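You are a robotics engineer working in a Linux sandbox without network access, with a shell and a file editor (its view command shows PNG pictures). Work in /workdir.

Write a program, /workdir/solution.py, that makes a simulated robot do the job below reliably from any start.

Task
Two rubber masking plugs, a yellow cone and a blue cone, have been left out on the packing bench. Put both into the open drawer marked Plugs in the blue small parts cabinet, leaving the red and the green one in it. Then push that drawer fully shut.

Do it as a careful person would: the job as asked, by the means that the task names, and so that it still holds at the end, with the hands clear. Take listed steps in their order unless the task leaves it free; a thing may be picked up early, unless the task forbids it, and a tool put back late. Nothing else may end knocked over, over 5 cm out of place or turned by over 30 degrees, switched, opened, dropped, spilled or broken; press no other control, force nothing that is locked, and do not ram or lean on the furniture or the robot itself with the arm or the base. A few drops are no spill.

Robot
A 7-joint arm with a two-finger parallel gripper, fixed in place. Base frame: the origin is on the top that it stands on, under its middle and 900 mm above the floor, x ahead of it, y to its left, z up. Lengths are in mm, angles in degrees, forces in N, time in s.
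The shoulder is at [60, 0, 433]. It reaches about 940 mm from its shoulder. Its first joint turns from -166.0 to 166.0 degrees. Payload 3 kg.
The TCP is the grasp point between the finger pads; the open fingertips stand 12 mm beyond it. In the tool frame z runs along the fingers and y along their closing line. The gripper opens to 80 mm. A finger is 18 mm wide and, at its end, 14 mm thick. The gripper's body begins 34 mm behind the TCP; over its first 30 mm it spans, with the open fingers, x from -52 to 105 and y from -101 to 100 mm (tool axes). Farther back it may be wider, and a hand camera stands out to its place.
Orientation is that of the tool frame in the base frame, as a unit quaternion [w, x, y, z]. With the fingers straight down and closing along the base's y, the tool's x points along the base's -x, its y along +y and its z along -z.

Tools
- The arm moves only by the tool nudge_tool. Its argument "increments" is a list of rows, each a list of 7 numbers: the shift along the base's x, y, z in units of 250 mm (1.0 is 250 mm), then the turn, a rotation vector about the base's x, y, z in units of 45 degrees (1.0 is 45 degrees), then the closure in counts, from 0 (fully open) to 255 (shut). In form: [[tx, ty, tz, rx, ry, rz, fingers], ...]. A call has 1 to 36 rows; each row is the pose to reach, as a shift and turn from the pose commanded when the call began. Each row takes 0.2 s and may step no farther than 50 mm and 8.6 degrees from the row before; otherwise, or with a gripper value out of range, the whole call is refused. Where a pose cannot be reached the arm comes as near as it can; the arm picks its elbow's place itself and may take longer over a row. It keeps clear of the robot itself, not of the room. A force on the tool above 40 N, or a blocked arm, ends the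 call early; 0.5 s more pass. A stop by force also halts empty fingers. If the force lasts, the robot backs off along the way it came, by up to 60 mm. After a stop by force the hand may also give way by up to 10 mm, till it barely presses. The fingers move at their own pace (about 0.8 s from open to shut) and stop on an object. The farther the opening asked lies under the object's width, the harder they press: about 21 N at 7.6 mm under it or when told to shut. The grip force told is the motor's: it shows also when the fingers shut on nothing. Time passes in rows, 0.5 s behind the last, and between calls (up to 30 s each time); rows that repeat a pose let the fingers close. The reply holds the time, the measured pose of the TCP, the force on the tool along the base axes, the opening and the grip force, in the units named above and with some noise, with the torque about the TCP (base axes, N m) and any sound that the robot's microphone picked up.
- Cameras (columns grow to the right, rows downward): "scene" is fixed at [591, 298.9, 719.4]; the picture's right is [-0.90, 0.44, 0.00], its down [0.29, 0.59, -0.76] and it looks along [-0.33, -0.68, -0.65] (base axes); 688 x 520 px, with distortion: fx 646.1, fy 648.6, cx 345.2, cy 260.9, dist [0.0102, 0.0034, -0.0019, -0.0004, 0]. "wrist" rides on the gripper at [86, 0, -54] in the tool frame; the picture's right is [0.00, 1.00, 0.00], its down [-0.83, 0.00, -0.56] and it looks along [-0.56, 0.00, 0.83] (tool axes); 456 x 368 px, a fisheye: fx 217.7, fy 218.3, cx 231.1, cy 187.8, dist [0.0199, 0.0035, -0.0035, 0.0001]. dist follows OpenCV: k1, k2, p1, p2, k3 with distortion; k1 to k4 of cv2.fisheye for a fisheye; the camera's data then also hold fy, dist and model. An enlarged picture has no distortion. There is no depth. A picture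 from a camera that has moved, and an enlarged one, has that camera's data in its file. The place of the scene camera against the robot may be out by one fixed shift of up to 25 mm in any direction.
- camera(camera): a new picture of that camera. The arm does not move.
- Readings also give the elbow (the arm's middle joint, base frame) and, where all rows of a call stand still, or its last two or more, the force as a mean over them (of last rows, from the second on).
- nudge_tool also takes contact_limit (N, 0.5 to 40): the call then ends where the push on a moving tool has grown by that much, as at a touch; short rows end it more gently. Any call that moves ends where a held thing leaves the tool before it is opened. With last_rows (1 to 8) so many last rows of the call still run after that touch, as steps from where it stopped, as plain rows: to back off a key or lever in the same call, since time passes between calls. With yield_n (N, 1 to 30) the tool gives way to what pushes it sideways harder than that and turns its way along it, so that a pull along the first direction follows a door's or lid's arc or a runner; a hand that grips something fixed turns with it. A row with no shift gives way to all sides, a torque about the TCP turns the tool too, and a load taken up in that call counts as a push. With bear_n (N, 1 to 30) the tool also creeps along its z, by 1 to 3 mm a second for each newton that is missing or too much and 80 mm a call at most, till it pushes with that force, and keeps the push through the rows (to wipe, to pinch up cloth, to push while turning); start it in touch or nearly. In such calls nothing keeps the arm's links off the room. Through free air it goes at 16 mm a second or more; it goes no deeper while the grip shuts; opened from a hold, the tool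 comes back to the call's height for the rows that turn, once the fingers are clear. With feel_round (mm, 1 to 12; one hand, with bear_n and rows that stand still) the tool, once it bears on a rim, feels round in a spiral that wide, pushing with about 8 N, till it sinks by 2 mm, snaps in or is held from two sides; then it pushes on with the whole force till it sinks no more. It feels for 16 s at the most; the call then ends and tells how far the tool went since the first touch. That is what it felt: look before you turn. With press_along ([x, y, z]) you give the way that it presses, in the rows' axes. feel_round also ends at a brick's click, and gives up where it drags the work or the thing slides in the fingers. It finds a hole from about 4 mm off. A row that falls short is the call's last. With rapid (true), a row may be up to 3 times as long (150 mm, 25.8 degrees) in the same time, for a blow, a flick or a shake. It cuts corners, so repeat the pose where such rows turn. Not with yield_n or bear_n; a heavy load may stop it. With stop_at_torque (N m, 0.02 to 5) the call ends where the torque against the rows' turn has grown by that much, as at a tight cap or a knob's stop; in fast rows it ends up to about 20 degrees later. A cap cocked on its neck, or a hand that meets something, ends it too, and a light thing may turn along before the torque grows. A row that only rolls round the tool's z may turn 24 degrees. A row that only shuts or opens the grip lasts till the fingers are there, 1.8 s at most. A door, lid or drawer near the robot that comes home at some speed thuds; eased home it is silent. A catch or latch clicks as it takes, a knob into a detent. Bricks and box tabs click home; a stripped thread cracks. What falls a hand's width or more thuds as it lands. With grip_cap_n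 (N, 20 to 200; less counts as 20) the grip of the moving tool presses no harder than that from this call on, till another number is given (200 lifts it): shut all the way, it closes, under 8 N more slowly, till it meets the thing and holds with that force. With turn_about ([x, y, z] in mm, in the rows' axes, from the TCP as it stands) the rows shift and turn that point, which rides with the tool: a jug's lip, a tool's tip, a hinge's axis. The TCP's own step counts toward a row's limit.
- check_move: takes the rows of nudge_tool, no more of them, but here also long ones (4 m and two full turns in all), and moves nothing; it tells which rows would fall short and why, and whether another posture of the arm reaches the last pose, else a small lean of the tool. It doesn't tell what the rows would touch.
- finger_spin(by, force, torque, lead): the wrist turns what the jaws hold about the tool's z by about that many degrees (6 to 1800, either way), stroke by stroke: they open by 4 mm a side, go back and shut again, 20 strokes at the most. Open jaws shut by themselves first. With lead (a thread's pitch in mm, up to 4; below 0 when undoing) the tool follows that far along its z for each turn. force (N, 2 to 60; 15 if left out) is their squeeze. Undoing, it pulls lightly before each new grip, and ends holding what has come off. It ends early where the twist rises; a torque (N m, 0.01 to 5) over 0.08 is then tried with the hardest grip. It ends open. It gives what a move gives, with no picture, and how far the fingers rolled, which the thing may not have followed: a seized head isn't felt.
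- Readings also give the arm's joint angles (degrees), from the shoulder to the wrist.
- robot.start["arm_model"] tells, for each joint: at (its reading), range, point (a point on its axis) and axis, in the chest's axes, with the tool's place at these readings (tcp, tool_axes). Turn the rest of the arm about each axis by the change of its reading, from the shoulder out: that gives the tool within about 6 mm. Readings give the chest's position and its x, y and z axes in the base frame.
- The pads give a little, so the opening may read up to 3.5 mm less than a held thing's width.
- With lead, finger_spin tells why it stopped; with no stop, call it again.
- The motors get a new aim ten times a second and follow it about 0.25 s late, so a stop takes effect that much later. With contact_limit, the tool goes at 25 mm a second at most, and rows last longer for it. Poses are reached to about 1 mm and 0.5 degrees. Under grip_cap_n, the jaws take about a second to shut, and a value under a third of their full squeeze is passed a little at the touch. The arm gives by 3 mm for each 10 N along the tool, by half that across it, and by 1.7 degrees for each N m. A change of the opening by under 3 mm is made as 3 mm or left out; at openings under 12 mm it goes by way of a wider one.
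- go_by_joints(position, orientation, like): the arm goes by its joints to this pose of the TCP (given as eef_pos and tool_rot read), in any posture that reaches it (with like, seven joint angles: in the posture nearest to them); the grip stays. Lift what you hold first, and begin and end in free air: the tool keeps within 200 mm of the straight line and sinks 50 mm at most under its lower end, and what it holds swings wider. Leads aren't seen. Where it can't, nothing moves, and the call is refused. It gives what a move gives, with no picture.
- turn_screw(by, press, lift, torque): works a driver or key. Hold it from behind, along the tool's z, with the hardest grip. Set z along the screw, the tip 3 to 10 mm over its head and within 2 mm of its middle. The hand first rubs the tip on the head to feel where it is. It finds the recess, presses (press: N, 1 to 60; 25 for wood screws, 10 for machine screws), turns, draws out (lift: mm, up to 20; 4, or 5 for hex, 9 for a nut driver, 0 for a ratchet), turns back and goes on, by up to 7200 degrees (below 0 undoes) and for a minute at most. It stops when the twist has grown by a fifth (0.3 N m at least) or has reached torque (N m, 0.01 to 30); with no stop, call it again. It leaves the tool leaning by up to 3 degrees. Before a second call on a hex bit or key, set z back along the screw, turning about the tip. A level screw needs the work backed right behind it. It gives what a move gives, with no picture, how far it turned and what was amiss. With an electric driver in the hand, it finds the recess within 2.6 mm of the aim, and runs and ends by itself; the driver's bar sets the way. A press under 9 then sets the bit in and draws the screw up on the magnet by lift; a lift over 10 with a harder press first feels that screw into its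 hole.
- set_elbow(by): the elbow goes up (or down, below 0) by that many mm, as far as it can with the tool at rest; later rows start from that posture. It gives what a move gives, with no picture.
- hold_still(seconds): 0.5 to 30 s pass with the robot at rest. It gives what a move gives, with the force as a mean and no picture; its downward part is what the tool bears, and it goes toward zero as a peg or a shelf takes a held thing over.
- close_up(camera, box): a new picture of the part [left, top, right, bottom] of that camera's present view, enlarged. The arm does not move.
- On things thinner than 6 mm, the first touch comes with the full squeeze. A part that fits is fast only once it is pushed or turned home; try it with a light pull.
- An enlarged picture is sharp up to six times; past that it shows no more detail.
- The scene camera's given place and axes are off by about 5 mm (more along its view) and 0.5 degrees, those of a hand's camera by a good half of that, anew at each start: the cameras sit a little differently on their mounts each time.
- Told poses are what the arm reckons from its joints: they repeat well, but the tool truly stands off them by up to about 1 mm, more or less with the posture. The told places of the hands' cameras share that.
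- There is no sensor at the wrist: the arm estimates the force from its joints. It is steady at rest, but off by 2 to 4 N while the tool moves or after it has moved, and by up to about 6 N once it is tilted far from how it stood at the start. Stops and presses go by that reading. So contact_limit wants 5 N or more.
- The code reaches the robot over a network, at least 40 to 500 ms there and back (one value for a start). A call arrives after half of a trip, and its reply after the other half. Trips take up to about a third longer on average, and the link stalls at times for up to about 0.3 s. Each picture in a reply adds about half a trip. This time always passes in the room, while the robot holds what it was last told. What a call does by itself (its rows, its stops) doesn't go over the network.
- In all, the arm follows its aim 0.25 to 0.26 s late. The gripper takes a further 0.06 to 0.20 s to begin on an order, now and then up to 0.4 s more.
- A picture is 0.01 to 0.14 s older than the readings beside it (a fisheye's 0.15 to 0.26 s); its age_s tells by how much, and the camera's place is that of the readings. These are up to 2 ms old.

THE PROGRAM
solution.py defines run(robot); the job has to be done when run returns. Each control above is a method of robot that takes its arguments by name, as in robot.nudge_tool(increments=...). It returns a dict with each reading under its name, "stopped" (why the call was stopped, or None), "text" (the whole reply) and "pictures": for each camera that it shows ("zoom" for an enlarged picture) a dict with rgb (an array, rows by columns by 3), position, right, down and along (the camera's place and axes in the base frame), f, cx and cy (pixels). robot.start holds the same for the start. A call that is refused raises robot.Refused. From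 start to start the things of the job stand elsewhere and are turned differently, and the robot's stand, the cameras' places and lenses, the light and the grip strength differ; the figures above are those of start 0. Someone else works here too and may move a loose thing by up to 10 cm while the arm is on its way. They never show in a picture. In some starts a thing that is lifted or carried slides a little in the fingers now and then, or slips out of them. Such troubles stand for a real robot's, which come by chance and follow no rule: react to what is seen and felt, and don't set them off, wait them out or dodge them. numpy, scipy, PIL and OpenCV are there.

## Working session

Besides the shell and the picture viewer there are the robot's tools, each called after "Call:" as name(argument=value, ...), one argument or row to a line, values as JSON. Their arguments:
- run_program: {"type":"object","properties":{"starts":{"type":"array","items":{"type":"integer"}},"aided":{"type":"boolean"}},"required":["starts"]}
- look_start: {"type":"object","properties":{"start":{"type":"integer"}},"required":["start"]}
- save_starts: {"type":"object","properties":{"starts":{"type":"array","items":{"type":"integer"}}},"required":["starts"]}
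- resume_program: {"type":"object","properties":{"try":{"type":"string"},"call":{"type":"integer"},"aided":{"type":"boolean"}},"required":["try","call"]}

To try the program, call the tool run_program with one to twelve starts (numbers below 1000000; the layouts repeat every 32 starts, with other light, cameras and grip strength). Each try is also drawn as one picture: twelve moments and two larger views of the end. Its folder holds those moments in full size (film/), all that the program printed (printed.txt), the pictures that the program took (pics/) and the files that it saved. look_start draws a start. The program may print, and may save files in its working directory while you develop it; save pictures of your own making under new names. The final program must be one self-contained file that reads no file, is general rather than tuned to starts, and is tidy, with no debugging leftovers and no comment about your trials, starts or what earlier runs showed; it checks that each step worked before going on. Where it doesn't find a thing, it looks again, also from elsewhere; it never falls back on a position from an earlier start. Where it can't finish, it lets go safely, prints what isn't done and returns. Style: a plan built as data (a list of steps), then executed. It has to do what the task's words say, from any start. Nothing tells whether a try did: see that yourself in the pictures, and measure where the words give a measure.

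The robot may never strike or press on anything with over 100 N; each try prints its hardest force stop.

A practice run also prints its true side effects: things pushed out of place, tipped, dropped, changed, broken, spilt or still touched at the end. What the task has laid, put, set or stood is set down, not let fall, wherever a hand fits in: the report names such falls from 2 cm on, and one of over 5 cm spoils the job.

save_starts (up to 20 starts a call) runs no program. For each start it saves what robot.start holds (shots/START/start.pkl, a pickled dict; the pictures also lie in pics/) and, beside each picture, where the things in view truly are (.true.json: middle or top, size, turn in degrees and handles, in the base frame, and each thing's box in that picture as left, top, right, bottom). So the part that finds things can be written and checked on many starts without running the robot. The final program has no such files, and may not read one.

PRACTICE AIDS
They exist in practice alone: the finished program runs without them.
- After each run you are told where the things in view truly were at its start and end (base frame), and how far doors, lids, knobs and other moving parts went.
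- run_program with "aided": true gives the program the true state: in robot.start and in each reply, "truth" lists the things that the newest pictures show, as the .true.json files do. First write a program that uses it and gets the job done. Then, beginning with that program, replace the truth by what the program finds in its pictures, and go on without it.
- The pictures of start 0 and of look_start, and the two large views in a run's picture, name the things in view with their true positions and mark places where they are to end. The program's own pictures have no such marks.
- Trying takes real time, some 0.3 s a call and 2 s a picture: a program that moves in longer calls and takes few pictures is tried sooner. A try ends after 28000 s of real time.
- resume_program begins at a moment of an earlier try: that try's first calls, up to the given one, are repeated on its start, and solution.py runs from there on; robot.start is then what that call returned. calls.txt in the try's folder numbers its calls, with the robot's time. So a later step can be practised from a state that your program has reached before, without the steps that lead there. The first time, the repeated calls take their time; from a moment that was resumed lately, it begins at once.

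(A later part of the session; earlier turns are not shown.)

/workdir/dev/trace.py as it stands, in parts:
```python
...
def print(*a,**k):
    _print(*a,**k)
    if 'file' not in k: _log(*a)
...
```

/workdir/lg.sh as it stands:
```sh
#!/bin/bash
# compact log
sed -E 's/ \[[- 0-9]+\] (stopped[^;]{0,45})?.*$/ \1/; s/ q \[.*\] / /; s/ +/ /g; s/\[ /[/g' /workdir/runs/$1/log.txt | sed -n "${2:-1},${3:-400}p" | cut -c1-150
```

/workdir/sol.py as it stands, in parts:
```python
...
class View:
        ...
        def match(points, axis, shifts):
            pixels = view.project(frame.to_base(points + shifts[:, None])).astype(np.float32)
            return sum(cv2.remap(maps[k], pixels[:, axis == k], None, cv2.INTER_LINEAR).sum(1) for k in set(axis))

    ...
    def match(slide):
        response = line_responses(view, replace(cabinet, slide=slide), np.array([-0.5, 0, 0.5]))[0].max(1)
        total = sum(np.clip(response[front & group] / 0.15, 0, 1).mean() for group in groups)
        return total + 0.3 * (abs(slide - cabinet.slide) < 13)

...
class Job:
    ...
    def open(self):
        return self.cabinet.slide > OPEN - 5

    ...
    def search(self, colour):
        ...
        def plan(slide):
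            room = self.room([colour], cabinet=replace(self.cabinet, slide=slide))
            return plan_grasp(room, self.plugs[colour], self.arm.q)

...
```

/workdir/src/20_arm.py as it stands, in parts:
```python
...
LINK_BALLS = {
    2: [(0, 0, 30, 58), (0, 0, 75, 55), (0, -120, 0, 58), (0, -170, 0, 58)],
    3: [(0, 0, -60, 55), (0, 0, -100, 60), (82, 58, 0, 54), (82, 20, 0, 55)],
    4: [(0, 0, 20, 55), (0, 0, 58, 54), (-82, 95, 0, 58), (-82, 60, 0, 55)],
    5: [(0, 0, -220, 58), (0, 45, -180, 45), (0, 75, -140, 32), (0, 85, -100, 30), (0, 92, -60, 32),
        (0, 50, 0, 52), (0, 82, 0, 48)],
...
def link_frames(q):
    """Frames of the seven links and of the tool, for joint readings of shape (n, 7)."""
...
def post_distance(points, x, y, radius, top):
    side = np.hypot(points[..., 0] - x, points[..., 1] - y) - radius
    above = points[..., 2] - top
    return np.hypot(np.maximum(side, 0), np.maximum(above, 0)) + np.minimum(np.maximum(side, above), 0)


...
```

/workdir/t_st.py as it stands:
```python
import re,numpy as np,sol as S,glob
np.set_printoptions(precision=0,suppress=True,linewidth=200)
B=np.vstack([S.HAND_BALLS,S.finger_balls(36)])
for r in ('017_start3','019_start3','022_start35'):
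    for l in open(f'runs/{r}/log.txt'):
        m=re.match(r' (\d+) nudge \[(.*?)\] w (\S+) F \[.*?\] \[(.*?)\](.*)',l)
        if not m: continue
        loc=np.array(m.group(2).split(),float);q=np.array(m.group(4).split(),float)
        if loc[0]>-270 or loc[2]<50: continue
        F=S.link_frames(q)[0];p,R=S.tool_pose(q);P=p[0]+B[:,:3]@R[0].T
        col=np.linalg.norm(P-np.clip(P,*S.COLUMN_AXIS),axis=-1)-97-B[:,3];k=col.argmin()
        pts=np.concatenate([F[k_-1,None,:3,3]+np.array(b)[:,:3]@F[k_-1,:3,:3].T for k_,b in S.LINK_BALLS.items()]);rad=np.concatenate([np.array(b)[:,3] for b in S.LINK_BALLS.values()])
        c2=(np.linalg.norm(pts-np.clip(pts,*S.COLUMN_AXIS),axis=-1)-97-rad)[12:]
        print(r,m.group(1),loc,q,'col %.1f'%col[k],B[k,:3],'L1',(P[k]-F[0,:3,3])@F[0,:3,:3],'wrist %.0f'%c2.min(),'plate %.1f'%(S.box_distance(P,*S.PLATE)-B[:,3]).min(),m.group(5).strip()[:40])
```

```bash
cd /workdir && python t_st.py | cut -c1-200; ./lg.sh 022_start35 1 120
```

```text
017_start3 74 [-299.  108.   71.] [ 73.  30.   0. 166.  94.   5. -20.] col 8.2 [ 13. -96. -51.] L1 [  60.  -88. -290.] wrist 47 plate 10.2 
017_start3 76 [-300.  110.   70.] [ 72.  30.   1. 166.  91.   5. -18.] col 10.3 [ 13. -96. -51.] L1 [  66.  -86. -292.] wrist 47 plate 8.1 
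017_start3 97 [-298.  106.   72.] [ 86.  30.  -9. 166.  98.   9. -21.] col 10.2 [ 13. -96. -51.] L1 [  43. -100. -288.] wrist 48 plate 9.9 
017_start3 99 [-299.  106.   71.] [ 86.  30.  -9. 166.  99.   9. -22.] col 9.5 [ 13. -96. -51.] L1 [  42. -100. -288.] wrist 48 plate 9.6 
017_start3 121 [-312.  102.   68.] [103.  35. -19. 166.  99.  14. -17.] col 9.9 [ 13. -96. -63.] L1 [   9. -111. -277.] wrist 40 plate 6.5 
017_start3 145 [-297.  100.   70.] [ 88.  33.  -6. 165.  97.   2. -16.] col 12.7 [ 13. -96. -63.] L1 [  46. -105. -272.] wrist 46 plate 9.9 
019_start3 86 [-293.  108.   74.] [ 85.  29.  -8. 166.  99.   8. -21.] col 9.8 [ 13. -96. -51.] L1 [  48.  -98. -287.] wrist 51 plate 11.5 89.0, 224.1, 668.8]
019_start3 93 [-294.  105.   74.] [ 85.  29.  -8. 166.  98.   8. -21.] col 12.0 [ 13. -96. -51.] L1 [  49. -100. -287.] wrist 51 plate 10.8 
019_start3 94 [-299.  105.   70.] [ 85.  31.  -8. 165. 100.   8. -23.] col 12.2 [ 13. -96. -63.] L1 [  49. -102. -280.] wrist 52 plate 11.0 
019_start3 96 [-298.  109.   66.] [ 85.  32.  -8. 165. 102.  10. -26.] col 6.6 [ 13. -96. -63.] L1 [  42.  -98. -284.] wrist 50 plate 2.5 93.0, 232.9, 658.9]
019_start3 125 [-284.  107.   89.] [105.  26. -22. 170.  88.  14.  -4.] col 3.6 [ 13. -96. -39.] L1 [  19. -102. -281.] wrist 36 plate 7.8 35.0, 210.0, 682.0]
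019_start3 132 [-284.  103.   89.] [105.  27. -23. 169.  88.  14.  -4.] col 10.4 [ 13. -96. -39.] L1 [  21. -109. -283.] wrist 41 plate 14.8 
019_start3 133 [-300.  103.   77.] [101.  31. -22. 168.  96.  17. -17.] col 8.6 [ 13. -96. -51.] L1 [   8. -108. -283.] wrist 38 plate 12.7 
019_start3 135 [-301.  105.   72.] [101.  32. -22. 167.  98.  18. -18.] col 8.8 [ 13. -96. -51.] L1 [  11. -107. -289.] wrist 43 plate 12.8 44.0, 234.0, 660.1]
019_start3 142 [-301.  103.   71.] [101.  32. -22. 167.  97.  18. -18.] col 10.6 [ 13. -96. -51.] L1 [  11. -109. -289.] wrist 43 plate 12.2 
019_start3 143 [-300.  105.   72.] [ 52.  33.  16. 162. 108.  -7. -41.] col 9.7 [ 13. -96. -51.] L1 [  87.  -66. -287.] wrist 61 plate 7.6 stopped in row 1: the arm was blocked; t
019_start3 163 [-306.  105.   75.] [ 63.  32.  10. 163. 107.  -5. -35.] col 7.9 [ 13. -96. -51.] L1 [  74.  -78. -284.] wrist 59 plate 6.3 
019_start3 187 [-290.  104.   65.] [ 88.  32. -11. 164. 104.  11. -28.] col 15.4 [ 13. -96. -63.] L1 [  45. -106. -287.] wrist 57 plate 9.1 
022_start35 129 [-285.  102.   89.] [ 54.  30.  17. 159. 120. -11. -50.] col 16.7 [ 13. -96. -39.] L1 [ 102.  -58. -283.] wrist 73 plate 16.0 stopped in row 6: the arm was blocked (f
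022_start35 257 [-298.  104.   75.] [ 68.  30.   5. 163. 109.  -1. -38.] col 15.3 [ 13. -96. -51.] L1 [  75.  -87. -286.] wrist 63 plate 9.5 
022_start35 259 [-300.  108.   62.] [ 64.  34.   8. 162. 105.  -1. -34.] col 8.5 [ 13. -96. -63.] L1 [  76.  -76. -287.] wrist 61 plate 2.7 57.0, 224.8, 649.0]
022_start35 261 [-300.  106.   61.] [ 63.  34.   8. 162. 104.  -2. -33.] col 11.3 [ 13. -96. -63.] L1 [  78.  -79. -285.] wrist 63 plate 9.8 
022_start35 273 [-301.  108.   58.] [ 57.  36.  12. 159. 112.  -4. -44.] col 11.3 [ 13. -96. -63.] L1 [  88.  -66. -291.] wrist 64 plate 4.2 stopped in row 18: the arm was blocked; 
022_start35 275 [-300.  107.   58.] [ 56.  36.  12. 159. 111.  -4. -43.] col 12.8 [ 13. -96. -63.] L1 [  89.  -66. -292.] wrist 66 plate 9.0 
 1 nudge [18.5 552.4 481. ] w 80.0 F [-1.6, 0.2, 0.6] 
spot_cabinet (array([275.5, 401.1, 89.5, 130. ]), 111)
spot_cabinet (array([275.3, 415.8, 89. , 130. ]), 134)
fit_cabinet (array([272.6, 414.7, 90.3, 130.5]), array([-0.1, -0.4, 4.6, 0.1, -0.2, 0.2]), np.float64(0.65))
measure_slide 130.51866722219793
find_clutter [[-22, 280, 81, 82, 115, 47], [-35, 436, 45, 92, 54, 38], [9, 716, 0, 183, 261, 106]]
 see b[-121.7 196.7 13. ]x1 r[2.5 69.6 34. ]x1 g[-0.9 -13.3 34. ]x1
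 see b[-121.9 196.7 13. ]x2 r[2.6 68.8 34. ]x2 g[-1. -14.5 34. ]x2
 see b[-121.4 197. 13. ]x3 r[2.6 68.8 34. ]x2 g[-1. -14.5 34. ]x2
 see b[-121.8 197.3 13. ]x4 r[2.6 69.2 34. ]x3 g[-0.2 -2.9 30.5][0.1 1. -0.1]x1 y[-309.6 118.7 13. ]x1
 see b[-122. 198.1 13. ]x4 r[2.6 69.1 34. ]x4 g[-1.2 -12.9 34. ]x2 y[-309.6 118.7 13. ]x1
done: find the cabinet and the plugs
plan_grasp gap 7.7 m 3 [-120.7 196.9 20.5] ypr [136. -15. 1.] s 131 n 1/8 5s
 16 nudge [-97.7 194.4 104. ] w 36.5 F [-0.4, 2.0, 1.2] 
 see b[-119.7 197.8 13. ]x4 r[2.6 69.1 34. ]x4 g[-1.2 -12.9 34. ]x2 y[-309.6 118.7 13. ]x1
 18 nudge [-99.2 194. 62.2] w 36.5 F [-0.9, 0.9, 0.8] 
 see b[-119.6 197.2 13. ]x4 r[2.6 69.1 34. ]x4 g[-1.2 -12.9 34. ]x2 y[-309.6 118.7 13. ]x1
 20 nudge [-120.6 196.8 20.2] w 36.5 F [0.4, 1.9, 1.4] 
 21 nudge [-120.6 196.8 20.2] w 16.6 F [0.7, 2.2, 1.4] 
 22 nudge [-98.3 194.3 104.1] w 16.6 F [0.4, -0.7, 0.1] 
plan_stowing gap 5.2 m 12 [-11.1 98. 43.2] ypr [90. 0. -0.] s 131 n 1/10 0s
 24 nudge [-11.1 98.1 62.9] w 16.6 F [-1.5, 2.2, 2.8] 
 25 nudge [-11.7 98.3 43.6] w 16.6 F [-0.7, 0.6, 2.1] 
 26 nudge [-11.7 98.4 43.6] w 22.7 F [-0.6, 1.1, 1.7] 
 27 nudge [-10.5 117. 143.7] w 22.7 F [1.9, -0.2, -0.9] 
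 31 nudge [-0. 160.3 169.8] w 80.0 F [-0.2, -0.3, 0.8] 
 see r[2.7 69.2 34. ]x4 g[-1.3 -10.5 34. ]x3 y[-309.3 118.9 13. ]x2 b[-10.9 94.9 34. ]x1
done: put the blue plug into the drawer
plan_sweep gap 3.5 m 8 [22.1 95. 41.5] ypr [90. 0. -0.] s 131 n 2/12 0s
 36 nudge [22.1 114.5 137.4] w 0.0 F [-1.7, 0.8, 0.5] 
 37 nudge [21.8 94.6 73.8] w 0.0 F [0.1, 0.0, 2.6] 
 38 nudge [22.1 95.1 41.6] w 0.0 F [-0.8, 1.7, 2.0] 
 39 nudge [-11.3 95.1 41.8] w 0.0 F [-0.3, 0.9, 0.3] 
 40 nudge [22.3 94.7 41. ] w 0.0 F [-2.0, -0.4, -0.3] 
 41 nudge [22.3 114.7 137.5] w 0.0 F [1.4, 0.9, 0.4] 
 45 nudge [-0.1 160.6 169.8] w 80.0 F [-1.8, 1.0, -1.3] 
 see r[2.7 69.2 34. ]x4 g[-1.2 -9.4 34. ]x4 y[-309.4 118.9 13. ]x3 b[-35.6 94.4 34. ]x1
done: make room beside it
plan_grasp NONE 15s
plan_grasp gap -2.9 m -33 [-307. 118.7 32.3] ypr [88. -18. 17.] s 66 n 2/33 10s
plan_slide gap 6.7 m 12 [-0. 185.6 49.5] ypr [-75. -52. 0.] s 131 n 1/6 1s
 48 nudge [-0.1 194. 113.4] w 0.0 F [1.4, -1.0, 1.3] 
 49 nudge [0. 186.5 49.2] w 0.0 F [0.4, -0.5, 2.6] 
 50 nudge [-0.2 113.6 49.9] w 0.0 F [-4.6, -1.8, -0.1] 
 51 nudge [-0.2 184.8 49. ] w 0.0 F [1.9, 0.4, 0.1] 
 52 nudge [0.1 194.1 113.3] w 0.0 F [0.7, 0.5, -0.7] 
 55 nudge [-19.6 200.4 190.2] w 80.0 F [-1.7, 1.3, -1.5] 
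measure_slide 66.4987011501435
fit_cabinet (array([272.6, 415.1, 90.5, 69.3]), array([-0.2, -0.3, 4.2, 0.1, -0.3, 0.4]), np.float64(0.65))
measure_slide 69.27290169445861
find_clutter [[-22, 279, 80, 81, 117, 48], [-35, 435, 45, 92, 54, 38], [16, 699, 0, 210, 234, 95]]
 see g[-0.5 -76.7 34. ]x1
 see g[-0.5 -76.7 34. ]x1
 see g[-0.5 -76.7 34. ]x1 y[-309. 120.4 13. ]x1 b[-35.2 32. 34. ]x1 r[2.5 7.6 34. ]x1
 see g[-0.5 -76.7 34. ]x1 y[-309. 120.4 13. ]x1 b[-35.2 32. 34. ]x1 r[2.6 7.6 34. ]x2
plan_grasp NONE 30s
plan_grasp gap -2.9 m -34 [-306.7 119.9 32.2] ypr [88. -18. 17.] s 69 n 2/33 6s
71 go_by_joints REFUSED it found no way there; nothing moved
 72 nudge [-174.4 150.4 181.4] w 80.0 F [-2.0, 0.5, 1.9] 
73 go_by_joints REFUSED it found no way there; nothing moved
 74 nudge [-192.4 129.4 176.7] w 80.0 F [0.1, 3.0, -1.6] 
75 go_by_joints REFUSED it found no way there; nothing moved
 76 nudge [-204.5 115.9 174.6] w 80.0 F [-1.2, 1.5, 0.4] 
77 go_by_joints REFUSED it found no way there; nothing moved
 78 nudge [-213.7 106.4 174.3] w 80.0 F [-0.8, 2.7, 0.1] 
79 go_by_joints REFUSED it found no way there; nothing moved
 setback: it found no way there; nothing moved
fit_cabinet (array([272.6, 414.5, 90.3, 69.2]), array([0.2, -0.7, 4.4, 0.2, -0.2, 0.2]), np.float64(0.68))
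measure_slide 69.16874806308866
find_clutter [[-22, 280, 80, 81, 115, 47], [-35, 438, 31, 90, 58, 37], [12, 697, 0, 207, 228, 92]]
 see g[-0.3 -77. 34. ]x1
 see g[-0.3 -77. 34. ]x1
 see g[-0.3 -77. 34. ]x1 y[-308.5 120. 13. ]x1 b[-35.1 31.6 34. ]x1 r[2.6 7.3 34. ]x1
 see g[-0.3 -77. 34. ]x1 y[-308.5 120. 13. ]x1 b[-35.1 31.6 34. ]x1 r[2.7 7.3 34. ]x2
plan_grasp NONE 18s
plan_grasp NONE 19s
 setback: the hand has no room to take the yellow plug
fit_cabinet (array([272.6, 415.3, 90.5, 69.3]), array([-0.6, -0.2, 4.6, 0.1, -0.3, 0.3]), np.float64(0.67))
measure_slide 69.33689225380424
find_clutter [[-22, 279, 81, 81, 117, 48], [-34, 436, 45, 95, 54, 39], [11, 698, 0, 201, 231, 94]]
 see g[-0.2 -75.7 34. ]x1
 see g[-0.2 -75.7 34. ]x1
 see g[-0.2 -75.7 34. ]x1 y[-309.7 119.8 13. ]x1 b[-35.6 32. 34. ]x1 r[2.5 7.6 34. ]x1
 see g[-0.2 -75.7 34. ]x1 y[-309.7 119.8 13. ]x1 b[-35.6 32. 34. ]x1 r[2.6 7.7 34. ]x2
plan_grasp gap -3.1 m -36 [-307.4 118. 31.4] ypr [90. -18. 17.] s 130 n 2/40 18s
plan_grasp NONE 18s
plan_slide gap 3.1 m -7 [-0. 85.1 42. ] ypr [90. 15. -0.] s 69 n 2/7 0s
104 go_by_joints REFUSED it found no way there; nothing moved
 105 nudge [-3.9 180.6 141.7] w 80.0 F [-0.5, 0.1, 1.0] 
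106 go_by_joints REFUSED it found no way there; nothing moved
 107 nudge [-17.5 161.4 103.4] w 80.0 F [-2.8, 1.1, 2.1] 
108 go_by_joints REFUSED it found no way there; nothing moved
 109 nudge [-28.3 142.4 81.4] w 80.0 F [-2.1, 1.3, 1.6] 
110 go_by_joints REFUSED it found no way there; nothing moved
 111 nudge [-36.1 125.6 71.4] w 80.0 F [-0.5, 1.0, 1.0] 
112 go_by_joints REFUSED it found no way there; nothing moved
 setback: it found no way there; nothing moved
fit_cabinet (array([272.5, 415.1, 90.5, 69.2]), array([-0.6, -0.2, 4. , 0.1, -0.4, 0.3]), np.float64(0.65))
measure_slide 69.22505492402672
find_clutter [[-22, 280, 82, 81, 116, 48], [-35, 437, 39, 94, 55, 39], [18, 697, 90, 231, 206, 93]]
 see g[0. -77.7 34. ]x1
 see g[0. -77.7 34. ]x1
 see g[0. -77.7 34. ]x1 y[-310.5 120.8 13. ]x1 b[-35.6 32. 34. ]x1 r[2.3 7.6 34. ]x1
 see g[0. -77.7 34. ]x1 y[-310.5 120.8 13. ]x1 b[-35.6 32. 34. ]x1 r[2.4 7.7 34. ]x2
plan_grasp NONE 22s
plan_grasp gap -3.5 m -37 [-308.2 118.7 31.7] ypr [89. -18. 17.] s 69 n 2/28 9s
 127 nudge [-252.9 91.2 115.6] w 35.8 F [0.1, 2.5, 0.5] 
 see g[0. -77.7 34. ]x1 y[-310.5 120.8 13. ]x1 b[-35.6 32. 34. ]x1 r[2.4 7.7 34. ]x2
 129 nudge [-285.1 102.4 88.6] w 35.8 F [0.9, 1.1, 1.3] stopped in row 6: the arm was blocked (forearm on so
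 setback: the hand met something on its way to the yellow plug
 130 nudge [-252.1 91.1 115.6] w 35.8 F [-1.1, 1.2, 0.2] 
 135 nudge [-19.8 200.2 189.7] w 80.0 F [-0.9, -0.1, 0.7] 
fit_cabinet (array([272.5, 414.9, 90.4, 69.1]), array([-0.4, -0.7, 4.5, 0.2, -0.3, 0.3]), np.float64(0.65))
measure_slide 69.1421598360397
find_clutter [[-22, 280, 82, 80, 117, 48], [-34, 436, 45, 95, 54, 39], [10, 700, 0, 204, 234, 95]]
 see g[-0.2 -76.5 34. ]x1
 see g[-0.2 -76.5 34. ]x1
 see g[-0.2 -76.5 34. ]x1 y[-309.3 120.1 13. ]x1 b[-35.2 31.6 34. ]x1 r[2.4 7.3 34. ]x1
 see g[-0.2 -76.5 34. ]x1 y[-309.3 120.1 13. ]x1 b[-35.2 31.6 34. ]x1 r[2.5 7.3 34. ]x2
plan_grasp gap -3.3 m -36 [-307.1 118.4 31.4] ypr [89. -18. 17.] s 130 n 2/30 6s
```

```bash
cd /workdir && cat runs/019_start3/log.txt | cut -c1-220 | sed -n 1,120p
```

```text
 1 nudge [-25.7 524.1 480.1] w 80.1 F [0.4, -0.1, -0.2] [ 98  -5   2 117   0  68  99]   
spot_cabinet (array([239.5, 394.4,  89.5, 110. ]), 91)
spot_cabinet (array([275.6, 415.3,  89.5, 130. ]), 117)
fit_cabinet (array([273.2, 415.1,  90.3, 130.2]), array([-0. , -2.4,  1.4,  0.3, -0.2,  0.1]), np.float64(0.66))
measure_slide 130.17831901706555
find_clutter [[-20, 280, 80, 81, 113, 47], [-34, 438, 45, 95, 56, 39], [10, 715, 0, 183, 258, 104]]
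  see b[-121.2  196.6   13. ]x1 r[ 3.4 68.5 34. ]x1 g[ -0.3 -14.5  34. ]x1
  see b[-121.3  196.1   13. ]x2 r[ 2.8 67.9 34. ]x2 g[ -0.8 -15.7  34. ]x2
  see b[-120.8  196.5   13. ]x3 r[ 2.8 67.9 34. ]x3 g[ -0.8 -15.7  34. ]x2
  see b[-121.2  196.8   13. ]x4 r[ 2.4 69.1 34. ]x4 y[-311.2  119.1   13. ]x1
  see b[-121.5  197.3   13. ]x4 r[ 2.5 69.1 34. ]x4 y[-311.2  119.1   13. ]x1 g[  0.5 -13.7  30.5][-1.  -0.2 -0.1]x1
done: find the cabinet and the plugs
plan_grasp gap 7.6 m 4 [-120.7  196.5   20.8] ypr [137. -13.   0.] s 130 n 1/8 q [117.  20. -20. 159.  57.  14.  -7.] 6s
 16 nudge [-103.5  193.3  108. ] w 36.8 F [-1.9, -0.8, -0.5] [113  20 -16 159  54  13  -6]   
  see b[-119.5  197.4   13. ]x4 r[ 2.5 69.1 34. ]x4 y[-311.2  119.1   13. ]x1 g[  0.5 -13.7  30.5][-1.  -0.2 -0.1]x1
 18 nudge [-104.2  194.3   66.3] w 36.8 F [-1.1, -2.8, 0.3] [106  29  -7 153  69   9 -18]   
  see b[-207.3  186.2   13. ]x1 r[ 2.5 69.1 34. ]x4 y[-311.2  119.1   13. ]x1 g[  0.5 -13.7  30.5][-1.  -0.2 -0.1]x1
  setback: the blue plug is not where it was
 20 nudge [-102.7  192.9  108.1] w 36.8 F [-1.1, -1.4, 0.2] [113  20 -16 159  54  13  -6]   
 23 nudge [-19.6 199.8 189.6] w 79.8 F [-2.3, -1.8, 0.3] [ 88   6   0 157   0  17  87]   
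fit_cabinet (array([273. , 416. ,  90.5, 130.5]), array([-0.2, -1.9,  0.7,  0.3, -0.3,  0.3]), np.float64(0.68))
measure_slide 130.52913998012363
find_clutter [[-21, 280, 81, 81, 117, 48], [-33, 436, 45, 90, 52, 37], [22, 698, 90, 231, 200, 94]]
  see b[-208.   185.3   13. ]x1 g[ -1.  -16.4  34. ]x1
  see b[-208.   185.3   13. ]x1 g[ -1.  -16.4  34. ]x1
  see b[-208.6  185.4   13. ]x2 y[-307.9  118.1   13. ]x1 r[ 3.2 69.2 34. ]x1
  see b[-208.4  186.2   13. ]x3 y[-307.9  118.1   13. ]x1 r[ 3.  69.1 34. ]x2 g[ -1.1 -13.9  34. ]x1
plan_grasp gap 6.2 m -6 [-206.3  185.1   22. ] ypr [-179.  -40.  -19.] s 131 n 2/9 q [119.  29. -32. 148.  31.  52. -31.] 6s
 35 nudge [-153.6  187.8  101.6] w 36.0 F [0.2, -3.2, 0.9] [118  29 -31 148  30  52 -31]   
  see b[-208.4  186.2   13. ]x3 y[-307.9  118.1   13. ]x1 r[ 3.  69.1 34. ]x2 g[ -1.1 -13.9  34. ]x1
 37 nudge [-174.4  186.4   53.7] w 36.0 F [-1.2, -2.2, 2.0] [114  37 -24 148  37  46 -36]   
  see b[-208.4  186.2   13. ]x3 y[-307.9  118.1   13. ]x1 r[ 3.  69.1 34. ]x2 g[ -1.1 -13.9  34. ]x1
 39 nudge [-205.1  184.8   22.5] w 35.7 F [-0.6, -1.5, 2.2] [106  43 -19 147  43  44 -44] stopped in row 4: the force on the tool changed by as much as was asked; the commanded pos  
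 40 nudge [-204.4  184.5   23.6] w 16.8 F [0.2, -3.3, 5.4] [106  43 -19 147  43  44 -43]   
 41 nudge [-154.6  188.1  100.5] w 16.8 F [-0.8, -1.5, 0.0] [116  28 -29 149  29  51 -30]   
plan_relay gap 14.5 m 8 [-20.2 229.8  26.1] ypr [-135.  -20.   -0.] s 131 n 2/7 q [106.  24. -10. 144. -17.  29. -23.] 1s
 44 nudge [-20.  230.4  26.6] w 16.4 F [-1.6, -1.8, 3.2] [104  39  -8 138 -20  20 -19]   
 45 nudge [-20.1 230.3  26.5] w 22.8 F [-1.4, -1.7, 0.9] [104  39  -8 138 -20  20 -19]   
 46 nudge [-20.7 229.  109.6] w 22.8 F [-1.4, -1.6, 0.1] [102  24  -7 144 -20  29 -21]   
plan_grasp gap 10.0 m 12 [-19.3 230.6  24. ] ypr [-142.  -15.   -0.] s 131 n 1/7 q [ 87.  25.   6. 144. -26.  27. -11.] 1s
 48 nudge [-15.6 239.7 105. ] w 35.7 F [-0.4, -0.6, 0.3] [ 85  25   7 144 -27  27 -10]   
  see y[-307.9  118.1   13. ]x1 r[ 3.2 69.3 34. ]x3 g[ -1.1 -13.9  34. ]x1 b[-14.4 234.2  13. ]x1
plan_grasp gap 10.6 m 12 [-13.7 234.8  20.9] ypr [-142.  -15.   -0.] s 131 n 1/7 q [ 87.  25.   6. 143. -25.  26. -11.] 1s
  see y[-307.9  118.1   13. ]x1 r[ 3.5 69.5 34. ]x4 g[ -1.1 -13.9  34. ]x1 b[-14.2 233.9  13. ]x2
 52 nudge [-13.4 240.1  61.6] w 35.7 F [-1.8, -0.5, 0.5] [ 88  33   4 140 -31  22  -6]   
  see y[-307.9  118.1   13. ]x1 r[ 3.5 69.5 34. ]x4 g[ -1.1 -13.9  34. ]x1 b[-14.1 234.2  13. ]x3
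 54 nudge [-13.3 234.7  21.4] w 35.7 F [0.5, -0.8, -0.3] [ 89  40   2 136 -33  19  -5]   
 55 nudge [-13.8 234.8  20.8] w 16.8 F [0.5, -1.0, -0.5] [ 89  40   2 136 -33  19  -5]   
 56 nudge [-13.5 240.4 103.2] w 16.8 F [-1.2, -2.0, -0.7] [ 84  25   8 143 -28  27  -9]   
plan_stowing gap 6.8 m 10 [-11.1  98.   44.8] ypr [90. -0.  0.] s 131 n 1/10 q [ 77.  16.   0. 152.  -0.  12.  76.] 0s
 58 nudge [-11.   97.3  66.4] w 16.8 F [1.1, -0.6, -0.4] [ 74  32   0 146   1   2  73]   
 59 nudge [-11.1  98.4  45.2] w 16.8 F [-0.4, -1.5, -0.1] [ 74  37   0 144   1  -2  72]   
 60 nudge [-11.2  98.5  44.7] w 22.8 F [-0.8, -1.4, -0.4] [ 74  37   0 144   1  -2  72]   
 61 nudge [-11.5 117.8 148. ] w 22.8 F [-0.8, -0.7, -1.8] [ 78  16  -1 152   1  13  76]   
 64 nudge [ -0.5 160.2 169.8] w 80.1 F [-0.1, 1.2, -0.1] [ 83  13   0 149 -52  24 -49]   
  see y[-308.4  118.7   13. ]x2 r[ 3.3 69.7 34. ]x4 b[-9.8 97.6 34. ]x1
done: put the blue plug into the drawer
plan_sweep gap 3.5 m 10 [23.2 97.6 41.5] ypr [90.  0. -0.] s 131 n 2/11 q [112.  22. -29. 144.  34.  19.  53.] 0s
 69 nudge [ 23.2 117.  150.3] w 0.0 F [-1.0, -1.8, -0.9] [110  22 -27 144  32  19  54]   
 70 nudge [23.3 97.5 69.2] w 0.0 F [-0.7, 0.0, 0.3] [ 95  36 -12 137  43  10  42]   
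 71 nudge [23.1 97.2 41.5] w 0.0 F [-0.2, 0.6, -0.3] [ 91  40  -8 135  45   7  40]   
 72 nudge [-10.8  97.9  41.3] w 0.0 F [-1.4, -0.9, -0.2] [ 86  38  -3 140  48   3  36]   
 73 nudge [22.8 97.4 41.5] w 0.0 F [-1.2, -2.6, -2.0] [ 92  40  -9 135  46   8  39]   
 74 nudge [ 23.1 117.1 150.2] w 0.0 F [0.3, -1.0, -1.8] [110  22 -26 144  31  18  54]   
 78 nudge [  0.3 160.  169.9] w 80.1 F [-0.3, 0.2, -1.4] [ 81  13   2 148 -52  25 -48]   
  see y[-308.7  118.8   13. ]x3 r[ 3.2 69.8 34. ]x4 b[-34.2  96.7  34. ]x1
done: make room beside it
plan_grasp gap -2.9 m -32 [-306.4  117.8   32. ] ypr [ 89. -18.  17.] s 131 n 2/27 q [ 69.  19.  14. 169. 101. -12. -24.] 10s
plan_grasp gap -2.9 m -32 [-306.4  116.8   31.8] ypr [ 90. -18.  16.] s 66 n 2/27 q [107.  20. -21. 167. 111.   0. -24.] 7s
 84 nudge [-266.5   91.2  126.4] w 36.0 F [-1.6, -0.5, -0.3] [ 69  19  14 169 100 -12 -23]   
  see y[-308.7  118.8   13. ]x3 r[ 3.2 69.8 34. ]x4 b[-34.2  96.7  34. ]x1
 86 nudge [-293.2  107.9   74.2] w 36.0 F [-0.2, -1.4, -0.7] [ 85  29  -8 166  99   8 -21]   89.0, 224.1, 668.8]
out of reach, approached as far as the arm can: row 7 (row 7: the arm would meet the robot's body; short by 7.
  check would fall short: row 1 (row 1: the arm would meet the robot's body; short by 7.0 mm and 0.0 degrees; no clear
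  check would fall short: row 1 (row 1: the arm would meet the robot's body; short by 6.0 mm and 0.0 degrees; no clear
  check would fall short: row 1 (row 1: the arm would meet the robot's body; short by 7.0 mm and 0.0 degrees; no clear
  check would fall short: row 1 (row 1: the arm would meet the robot's body; short by 8.0 mm and 0.0 degrees; no clear
  check would fall short: row 1 (row 1: the arm would meet the robot's body; short by 6.0 mm and 0.0 degrees; no clear
  check every row is in reach
 93 nudge [-293.5  105.1   74.2] w 36.0 F [-2.4, -1.4, 0.2] [ 85  29  -8 166  98   8 -21]   
 94 nudge [-299.2  105.3   69.9] w 36.0 F [-0.5, -2.8, 2.2] [ 85  31  -8 165 100   8 -23]   
  see y[-308.7  118.8   13. ]x3 r[ 3.2 69.8 34. ]x4 b[-34.2  96.7  34. ]x1
 96 nudge [-297.9  109.2   65.8] w 36.0 F [0.5, -1.3, 0.6] [ 85  32  -8 165 102  10 -26]   93.0, 232.9, 658.9]
out of reach, approached as far as the arm can: row 1 (row 1: the arm would meet the robot's body; short by 4.
  check would fall short: row 12 (row 12: the arm would meet the robot's body; short by 4.0 mm and 2.0 degrees; no cle
  check would fall short: row 12 (row 12: the arm would meet the robot's body; short by 5.0 mm and 2.0 degrees; no cle
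  check would fall short: row 1, 12 (row 1: the arm would meet the robot's body; short by 14.0 mm and 3.0 degrees; no 
  check would fall short: row 1, 12 (row 1: the arm would meet the robot's body; short by 14.0 mm and 3.0 degrees; no 
  check would fall short: row 1 (row 1: the arm would meet the robot's body; short by 12.0 mm and 3.0 degrees; another
  check would fall short: row 12 (row 12: the arm would meet the robot's body; short by 4.0 mm and 2.0 degrees; no cle
  check would fall short: row 12 (row 12: the arm would meet the robot's body; short by 4.0 mm and 2.0 degrees; no cle
  check would fall short: row 1, 3, 6, 8, 9, 12 (row 1: the arm would meet the robot's body; short by 15.0 mm and 3.0 
  check would fall short: row 1, 12 (row 1: the arm would meet the robot's body; short by 14.0 mm and 3.0 degrees; no 
  setback: the hand met something on its way to the yellow plug
 106 nudge [-266.9   90.7  125.8] w 36.0 F [-0.8, -0.2, -0.4] [ 74  19   9 168 104 -11 -27]   
 110 nudge [-20.4 199.8 190.3] w 79.8 F [-0.8, -0.6, 0.0] [ 86   6   2 157   0  17  87]   
fit_cabinet (array([273.1, 415.4,  90.3, 130.4]), array([-0.3, -2.2,  0.9,  0.3, -0.2,  0.1]), np.float64(0.65))
measure_slide 130.39614432497302
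find_clutter [[-21, 280, 82, 78, 113, 47], [-33, 437, 45, 95, 54, 39], [19, 705, 0, 219, 243, 98]]
  see r[ 2.5 69.3 34. ]x1 g[ -0.9 -16.3  34. ]x1
  see r[ 2.5 69.3 34. ]x1 g[ -0.9 -16.3  34. ]x1
  see r[ 2.6 69.5 34. ]x2 y[-307.4  120.    13. ]x1 b[-34.1  96.8  34. ]x1
  see r[ 2.8 69.2 34. ]x3 y[-307.4  120.    13. ]x1 b[-33.9  96.6  34. ]x2 g[ -0.7 -13.6  34. ]x1
plan_grasp gap -2.6 m -32 [-305.1  118.6   31.9] ypr [ 88. -18.  17.] s 130 n 2/28 q [114.  22. -23. 170.  98.   1.  -9.] 6s
plan_grasp gap -2.6 m -32 [-305.1  118.8   32. ] ypr [ 88. -18.  17.] s 66 n 2/29 q [115.  16. -30. 170. 111.   4. -30.] 5s
 123 nudge [-258.3   88.2  121.1] w 36.0 F [-0.7, -0.7, -1.8] [112  22 -21 170  98   0 -10]   
  see r[ 2.8 69.2 34. ]x3 y[-307.4  120.    13. ]x1 b[-33.9  96.6  34. ]x2 g[ -0.7 -13.6  34. ]x1
 125 nudge [-283.9  106.6   89.1] w 36.0 F [-1.2, 0.7, 0.9] [105  26 -22 170  88  14  -4]   35.0, 210.0, 682.0]
out of reach, approached as far as the arm can: row 6 (row 6: the arm would meet the robot's body; short by 10
  check would fall short: row 1 (row 1: the arm would meet the robot's body; short by 9.0 mm and 0.0 degrees; another 
  check would fall short: row 1 (row 1: the arm would meet the robot's body; short by 9.0 mm and 0.0 degrees; another 
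  check would fall short: row 1, 2 (row 1: the arm would meet the robot's body; short by 10.0 mm and 0.0 degrees; no c
  check would fall short: row 1, 2 (row 1: the arm would meet the robot's body; short by 11.0 mm and 0.0 degrees; no c
  check would fall short: row 1, 2 (row 1: the arm would meet the robot's body; short by 9.0 mm and 0.0 degrees; anoth
  check every row is in reach
 132 nudge [-284.3  103.3   89.2] w 36.0 F [-2.4, 0.2, -0.2] [105  27 -23 169  88  14  -4]   
 133 nudge [-300.   103.1   76.7] w 36.0 F [-0.7, -1.8, -0.8] [101  31 -22 168  96  17 -17]   
  see r[ 2.8 69.2 34. ]x3 y[-307.4  120.    13. ]x1 b[-33.9  96.6  34. ]x2 g[ -0.7 -13.6  34. ]x1
 135 nudge [-301.1  105.3   71.8] w 36.0 F [-1.2, -2.0, 1.3] [101  32 -22 167  98  18 -18]   44.0, 234.0, 660.1]
out of reach, approached as far as the arm can: row 1 (row 1: the arm would meet the robot's body; short by 5.
```

```bash
cd /workdir && cat > t_mast.py <<'E'
import re,numpy as np,sol as S,glob
np.set_printoptions(precision=0,suppress=True,linewidth=200)
rad=np.concatenate([np.array(b)[:,3] for b in S.LINK_BALLS.values()])
def md(q):
    F=S.link_frames(q)[0]
    pts=np.concatenate([F[k_-1,None,:3,3]+np.array(b)[:,:3]@F[k_-1,:3,:3].T for k_,b in S.LINK_BALLS.items()])
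    d=S.post_distance(pts,-165,175,30,1500)-rad
    return d.min(),d.argmin(),pts[d.argmin()]
rows=[]
for f in glob.glob('runs/*/log.txt'):
    for l in open(f):
        m=re.match(r' (\d+) nudge \[(.*?)\] w (\S+) F \[.*?\] \[(.*?)\](.*)',l)
        if m:
            q=np.array(m.group(4).split(),float)
            if len(q)==7: rows.append((*md(q),f,m.group(1),q))
rows.sort(key=lambda r:r[0])
for r in rows[:25]: print('%.0f'%r[0],*r[1:])
print()
for l in open('runs/022_start35/log.txt'):
    m=re.search(r'^plan.* q \[(.*?)\]',l)
    if m:
        q=np.array(m.group(1).split(),float);print(l[:12],q,'%.0f'%md(q)[0],*md(q)[1:])
    if 'REFUSED' in l: print('   refused')
E
python t_mast.py
```

```text
-2 6 [-93. 214. 635.] runs/022_start35/log.txt 109 [122.  35. -26. 145.  66.  10.   5.]
-2 6 [-86. 196. 657.] runs/022_start35/log.txt 107 [122.  30. -24. 146.  75.   9. -18.]
-2 6 [-86. 197. 656.] runs/022_start35/log.txt 294 [126.  30. -34. 148.  44.  26. -22.]
-2 6 [-83. 167. 681.] runs/022_start35/log.txt 148 [129.  24. -32. 149.  59.   9. -17.]
1 6 [-89. 213. 639.] runs/022_start35/log.txt 152 [123.  34. -30. 147.  47.  10.  26.]
1 6 [-96. 225. 620.] runs/022_start35/log.txt 300 [124.  38. -33. 146.  40.  17.  36.]
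2 6 [-82. 195. 661.] runs/022_start35/log.txt 150 [123.  29. -28. 148.  51.   8.  10.]
2 6 [-92. 220. 630.] runs/022_start35/log.txt 154 [123.  36. -31. 147.  40.  11.  41.]
3 6 [-94. 225. 621.] runs/022_start35/log.txt 111 [121.  38. -26. 145.  60.   9.  21.]
4 6 [-90. 221. 630.] runs/022_start35/log.txt 298 [123.  36. -32. 146.  41.  19.  24.]
5 6 [-84. 212. 643.] runs/022_start35/log.txt 296 [123.  33. -32. 147.  42.  22.   6.]
8 6 [-73. 169. 685.] runs/022_start35/log.txt 105 [124.  23. -26. 148.  82.   9. -46.]
13 6 [-70. 193. 669.] runs/022_start35/log.txt 171 [126.  27. -40. 154.  34.  44.  35.]
16 6 [-67. 195. 669.] runs/022_start35/log.txt 173 [126.  27. -42. 156.  34.  42.  41.]
21 6 [-62. 194. 673.] runs/022_start35/log.txt 169 [123.  26. -37. 153.  32.  45.  27.]
21 6 [-62. 155. 699.] runs/022_start35/log.txt 201 [125.  19. -29. 151.  31.  27. -63.]
22 6 [-66. 214. 653.] runs/017_start3/log.txt 119 [116.  31. -24. 165. 110.   2. -16.]
23 6 [-59. 186. 681.] runs/022_start35/log.txt 167 [122.  24. -34. 152.  30.  47.  13.]
25 6 [-59. 202. 667.] runs/022_start35/log.txt 48 [108.  29.  -5. 141. -83.  50. -13.]
26 6 [-55. 164. 697.] runs/017_start3/log.txt 16 [117.  20. -19. 158.  56.  14.  -6.]
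27 6 [-58. 146. 706.] runs/022_start35/log.txt 199 [125.  17. -28. 152.  29.  28. -72.]
27 6 [-60. 209. 661.] runs/019_start3/log.txt 35 [118.  29. -31. 148.  30.  52. -31.]
27 6 [-59. 209. 662.] runs/017_start3/log.txt 18 [109.  30.  -9. 153.  68.  10. -17.]
28 6 [-54. 165. 697.] runs/017_start3/log.txt 22 [116.  20. -18. 159.  54.  13.  -5.]
28 6 [-57. 203. 668.] runs/022_start35/log.txt 52 [107.  29.  -4. 141. -83.  51. -13.]

plan_grasp g [113.  21. -17. 158.  51.  15.  -3.] 33 6 [-48. 174. 694.]
plan_stowing [117.  21. -32. 149.  42.  16.  46.] 42 6 [-39. 182. 692.]
plan_sweep g [115.  25. -30. 143.  31.  19.  54.] 40 6 [-43. 199. 677.]
plan_grasp g [119.  23. -26. 170.  98.   2. -13.] 23 6 [-58. 180. 685.]
plan_slide g [106.  29.  -3. 141. -83.  51. -13.] 30 6 [-54. 204. 668.]
plan_grasp g [148.   5. -68. 168. 134.  -4. -60.] 90 6 [ -6. 105. 740.]
   refused
   refused
   refused
   refused
   refused
plan_grasp g [157.  44. -68. 154.  60.  55.  18.] -65 6 [-177.  160.  602.]
plan_slide g [153.  57. -54. 140.  80.  30.  32.] -65 7 [-183.  185.  551.]
   refused
   refused
   refused
   refused
   refused
plan_grasp g [108.  23. -18. 168. 102.  -1. -14.] 48 6 [-34. 192. 686.]
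plan_grasp g [ 98.  13. -13. 170. 111.  -3. -36.] 82 6 [ -0. 155. 720.]
plan_grasp g [157.  38. -66. 158.  66.  42.  28.] -59 6 [-162.  150.  629.]
plan_slide g [153.  57. -54. 140.  80.  30.  32.] -65 7 [-183.  185.  551.]
   refused
   refused
   refused
   refused
   refused
plan_grasp g [157.  43. -67. 154.  59.  52.  36.] -63 6 [-175.  157.  606.]
   refused
   refused
   refused
   refused
   refused
plan_grasp g [148.  23. -48. 170. 103.   8.  -4.] -14 6 [-109.  132.  686.]
plan_slide g [153.  57. -54. 140.  80.  30.  32.] -65 7 [-183.  185.  551.]
   refused
   refused
   refused
   refused
   refused
plan_grasp g [ 93.  23.  -9. 164. 116.  -3. -38.] 88 6 [  5. 204. 689.]
   refused
   refused
   refused
   refused
   refused
plan_grasp g [ 28.  24.  48. 165. 111. -25. -43.] 134 1 [ 25.  66. 433.]
plan_grasp g [156.  23. -69. 168.  25.  33.  58.] -7 6 [-100.  132.  691.]
plan_grasp g [157.  36. -66. 159.  65.  42.  25.] -54 6 [-155.  147.  638.]
plan_slide g [153.  57. -54. 140.  80.  30.  32.] -65 7 [-183.  185.  551.]
   refused
   refused
   refused
   refused
   refused
```

```bash
cd /workdir && cat runs/020_start3/printed.txt | cut -c1-260 | head -40; echo; cat runs/021_start3/printed.txt | cut -c1-260 | head -40; sed -n 120,220p runs/019_start3/log.txt | grep -v check | cut -c1-200
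```

```text
[178.7 162.  135.9] [ 62.   17.9  20.5 165.4 113.1 -14.2 -34.7]
ok [178.8 192.4 156.1] [ 41.7  19.7  38.7 158.3 124.4 -23.7 -50. ] 14.3

[[142.2  11.4 -30.  153.2  79.8  11.9  79. ]
 [123.1  25.4 -19.8 152.5  67.6   9.   22.4]]
refused [142.2  11.4 -30.  153.2  79.8  11.9  79. ] [-30.7 392.8 183. ] it found no way there; nothing moved every row is in reach
refused [122.1  13.  -17.4 156.3  88.1   5.4  50.6] [ 52.4 359.4 158.7] it found no way there; nothing moved every row is in reach
refused [102.1  14.7  -4.8 159.3  96.4  -1.1  22.1] [118.5 303.9 141.7] it found no way there; nothing moved every row is in reach
ok [ 90.1  15.6   2.8 161.1 101.4  -5.    5.1] [147.1 264.2 136. ] [ 89.5  15.8   3.3 160.7 102.8  -5.4   3.7] 14.3
ok [142.2  11.4 -30.  153.2  79.8  11.9  79. ] [-30.7 393.1 183.3] [137.7  10.9 -25.8 153.4  78.   11.2  80.1] 14.3
ok [123.1  25.4 -19.8 152.5  67.6   9.   22.4] [ 66.2 357.4 104.1] [123.4  25.4 -20.2 152.5  67.3   9.5  22.9] 14.3
out of reach, approached as far as the arm can: row 1 (row 1: the arm would meet the robot's body; short by 5.
 142 nudge [-300.8  102.6   71.2] w 36.0 F [0.8, -1.0, -0.6] [101  32 -22 167  97  18 -18]   
 143 nudge [-300.   104.7   71.8] w 36.0 F [0.4, -1.0, 0.9] [ 52  33  16 162 108  -7 -41] stopped in row 1: the arm was blocked; the commanded pose is now the measured one  
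  setback: the hand met something on its way to the yellow plug
 144 nudge [-258.6   88.1  121.2] w 36.0 F [0.0, -2.4, -0.2] [ 90  22  -6 163 120  -8 -38]   
 148 nudge [-20.  200.2 189.6] w 79.4 F [-0.6, -1.6, 0.7] [ 62   6  24 157  -9  18  94]   
fit_cabinet (array([272.4, 416.3,  90.5, 130.1]), array([-0.5, -1.8,  0.9,  0.2, -0.3,  0.3]), np.float64(0.66))
measure_slide 130.14282907084458
find_clutter [[-20, 280, 81, 81, 113, 47], [-34, 437, 45, 95, 54, 39], [21, 698, 0, 204, 228, 92]]
  see r[ 2.7 69.  34. ]x1 g[ -1.5 -16.2  34. ]x1
  see r[ 2.7 69.  34. ]x1 g[ -1.5 -16.2  34. ]x1
  see r[ 2.5 69.1 34. ]x2 y[-306.8  119.    13. ]x1 b[-34.1  96.1  34. ]x1
  see r[ 2.8 68.9 34. ]x3 y[-306.8  119.    13. ]x1 b[-33.9  96.   34. ]x2 g[ -0.5 -13.8  34. ]x1
plan_grasp gap -2.4 m -31 [-304.5  117.3   31.9] ypr [ 90. -18.  16.] s 130 n 2/28 q [ 39.  23.  38. 161. 122. -25. -51.] 6s
plan_grasp gap -2.6 m -31 [-304.5  117.    31.8] ypr [ 90. -18.  16.] s 66 n 2/28 q [ 97.  23. -12. 168. 105.  -2. -27.] 7s
 161 nudge [-266.6   97.8  145.9] w 36.0 F [-0.8, -0.8, -1.2] [ 41  22  36 161 124 -24 -53]   
  see r[ 2.8 68.9 34. ]x3 y[-306.8  119.    13. ]x1 b[-33.9  96.   34. ]x2 g[ -0.5 -13.8  34. ]x1
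 163 nudge [-306.5  104.7   74.7] w 36.0 F [-0.3, -0.8, 1.0] [ 63  32  10 163 107  -5 -35]   
  see r[ 2.8 68.9 34. ]x3 y[-306.8  119.    13. ]x1 b[-33.9  96.   34. ]x2 g[ -0.5 -13.8  34. ]x1
  setback: the arm has drifted into a posture that leaves no room
 165 nudge [-266.    97.8  146. ] w 36.0 F [-1.3, -1.7, -1.8] [ 40  23  38 161 122 -25 -51]   
 171 nudge [-19.8 199.9 190.1] w 79.8 F [-2.5, -0.6, -0.2] [ 91   6  -3 157   1  17  87]   
fit_cabinet (array([272.9, 415.5,  90.3, 130.4]), array([ 0. , -2.1,  0.8,  0.2, -0.2,  0.2]), np.float64(0.63))
measure_slide 130.4395639110783
find_clutter [[-20, 280, 81, 80, 113, 47], [-34, 436, 45, 92, 54, 38], [22, 699, 90, 234, 206, 95]]
  see r[ 2.7 69.9 34. ]x1 g[ -0.8 -15.9  34. ]x1
  see r[ 2.7 69.9 34. ]x1 g[ -0.8 -15.9  34. ]x1
  see r[ 2.7 69.2 34. ]x2 y[-307.6  119.9   13. ]x1 b[-33.9  96.4  34. ]x1
  see r[ 2.8 69.2 34. ]x3 y[-307.6  119.9   13. ]x1 b[-33.7  96.2  34. ]x2 g[ -0.8 -13.7  34. ]x1
plan_grasp gap -2.5 m -32 [-305.3  119.6   32.2] ypr [ 87. -18.  17.] s 130 n 2/28 q [ 57.  18.  26. 167. 107. -16. -28.] 6s
plan_grasp gap -2.9 m -32 [-305.3  117.7   31.7] ypr [ 89. -18.  16.] s 66 n 2/27 q [ 45.  24.  35. 168. 100. -22. -26.] 6s
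 185 nudge [-252.5   96.1  135.8] w 36.4 F [-1.0, -1.1, -0.6] [ 58  18  25 167 108 -15 -28]   
  see r[ 2.8 69.2 34. ]x3 y[-307.6  119.9   13. ]x1 b[-33.7  96.2  34. ]x2 g[ -0.8 -13.7  34. ]x1
 187 nudge [-289.9  104.4   65. ] w 36.4 F [1.6, -1.2, 1.6] [ 88  32 -11 164 104  11 -28]   
  see r[ 2.8 69.2 34. ]x3 y[-307.6  119.9   13. ]x1 b[-33.7  96.2  34. ]x2 g[ -0.8 -13.7  34. ]x1
 189 nudge [-301.8  115.8   39.4] w 36.4 F [0.9, -2.5, 0.7] [ 84  38 -10 162  91  16 -19]   
 190 nudge [-301.6  116.8   34.7] w 36.4 F [-1.0, -1.8, 1.2] [ 83  39 -11 162  85  18 -16]   
 191 nudge [-301.4  116.6   33.5] w 36.4 F [-2.1, -1.4, 1.2] [ 84  39 -11 161  84  19 -15]   05.1, 258.0, 627.9]
out of reach, approached as far as the arm can: row 3 (row 3: the arm would meet the robot's body; short by 3.
 193 nudge [-301.9  115.5   33.5] w 36.4 F [-2.6, -1.5, 1.5] [ 84  39 -11 161  84  19 -15]   
 194 nudge [-303.9  117.1   33.5] w 36.4 F [0.3, -1.9, 0.6] [ 83  39 -11 162  86  18 -16]   
 195 nudge [-303.7  117.1   33.8] w 14.3 F [-2.2, -1.3, 0.9] [ 83  39 -11 162  86  18 -16]   
 196 nudge [-253.1   95.6  135.9] w 14.3 F [0.0, -0.4, -0.7] [ 62  18  20 165 113 -14 -35]   
plan_stowing gap 7.5 m 13 [ 11.9 102.   57.3] ypr [90.  0.  0.] s 130 n 2/9 q [130.  25. -44. 145.  47.  24.  44.] 2s
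197 go_by_joints REFUSED it found no way there; nothing moved
  setback: it found no way there; nothing moved
plan_relay gap 18.9 m 12 [-60. 210.  21.] ypr [105.  -0.  -0.] s 130 n 2/7 q [123.  25. -19. 153.  68.   9.  23.] 1s
198 go_by_joints REFUSED it found no way there; nothing moved
  setback: it found no way there; nothing moved
plan_relay gap 18.9 m 12 [-60. 210.  21.] ypr [105.  -0.  -0.] s 130 n 2/7 q [123.  25. -19. 153.  68.   9.  23.] 1s
199 go_by_joints REFUSED it found no way there; nothing moved
  setback: it found no way there; nothing moved
plan_relay gap 18.9 m 12 [-60. 210.  21.] ypr [105.  -0.  -0.] s 130 n 2/7 q [123.  25. -19. 153.  68.   9.  23.] 1s
200 go_by_joints REFUSED it found no way there; nothing moved
  setback: it found no way there; nothing moved
plan_relay gap 17.1 m 12 [-60. 210.  21.] ypr [135.  -0.   0.] s 130 n 2/7 q [123.  25. -18. 153.  69.   8.  -8.] 3s
201 go_by_joints REFUSED it found no way there; nothing moved
  setback: it found no way there; nothing moved
plan_relay gap 18.9 m 12 [-60. 210.  21.] ypr [105.  -0.  -0.] s 130 n 2/7 q [123.  25. -19. 153.  68.   9.  23.] 1s
202 go_by_joints REFUSED it found no way there; nothing moved
  setback: it found no way there; nothing moved
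plan_relay gap 18.9 m 12 [-60. 210.  21.] ypr [105.  -0.  -0.] s 130 n 2/7 q [123.  25. -19. 153.  68.   9.  23.] 1s
203 go_by_joints REFUSED it found no way there; nothing moved
  setback: it found no way there; nothing moved
plan_relay gap 17.1 m 12 [-60. 210.  21.] ypr [120.   0.   0.] s 130 n 2/7 q [123.  25. -19. 153.  68.   9.   8.] 6s
204 go_by_joints REFUSED it found no way there; nothing moved
  setback: it found no way there; nothing moved
plan_relay gap 18.9 m 12 [-60. 210.  21.] ypr [105.  -0.  -0.] s 130 n 2/7 q [123.  25. -19. 153.  68.   9.  23.] 1s
205 go_by_joints REFUSED it found no way there; nothing moved
  setback: it found no way there; nothing moved
plan_relay gap 18.9 m 12 [-60. 210.  21.] ypr [105.  -0.  -0.] s 130 n 2/7 q [123.  25. -19. 153.  68.   9.  23.] 1s
206 go_by_joints REFUSED it found no way there; nothing moved
  setback: it found no way there; nothing moved
plan_relay gap 17.1 m 12 [-60. 210.  21.] ypr [135.  -0.   0.] s 130 n 2/7 q [123.  25. -18. 153.  69.   8.  -8.] 3s
207 go_by_joints REFUSED it found no way there; nothing moved
  setback: it found no way there; nothing moved
not done (it found no way there; nothing moved): put the yellow plug into the drawer; see that the plugs are in the drawer; push the drawer shut
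plan_relay gap 18.9 m 12 [-60. 210.  21.] ypr [105.  -0.  -0.] s 130 n 2/7 q [123.  25. -19. 153.  68.   9.  23.] 1s
208 go_by_joints REFUSED it found no way there; nothing moved
real 659s
```

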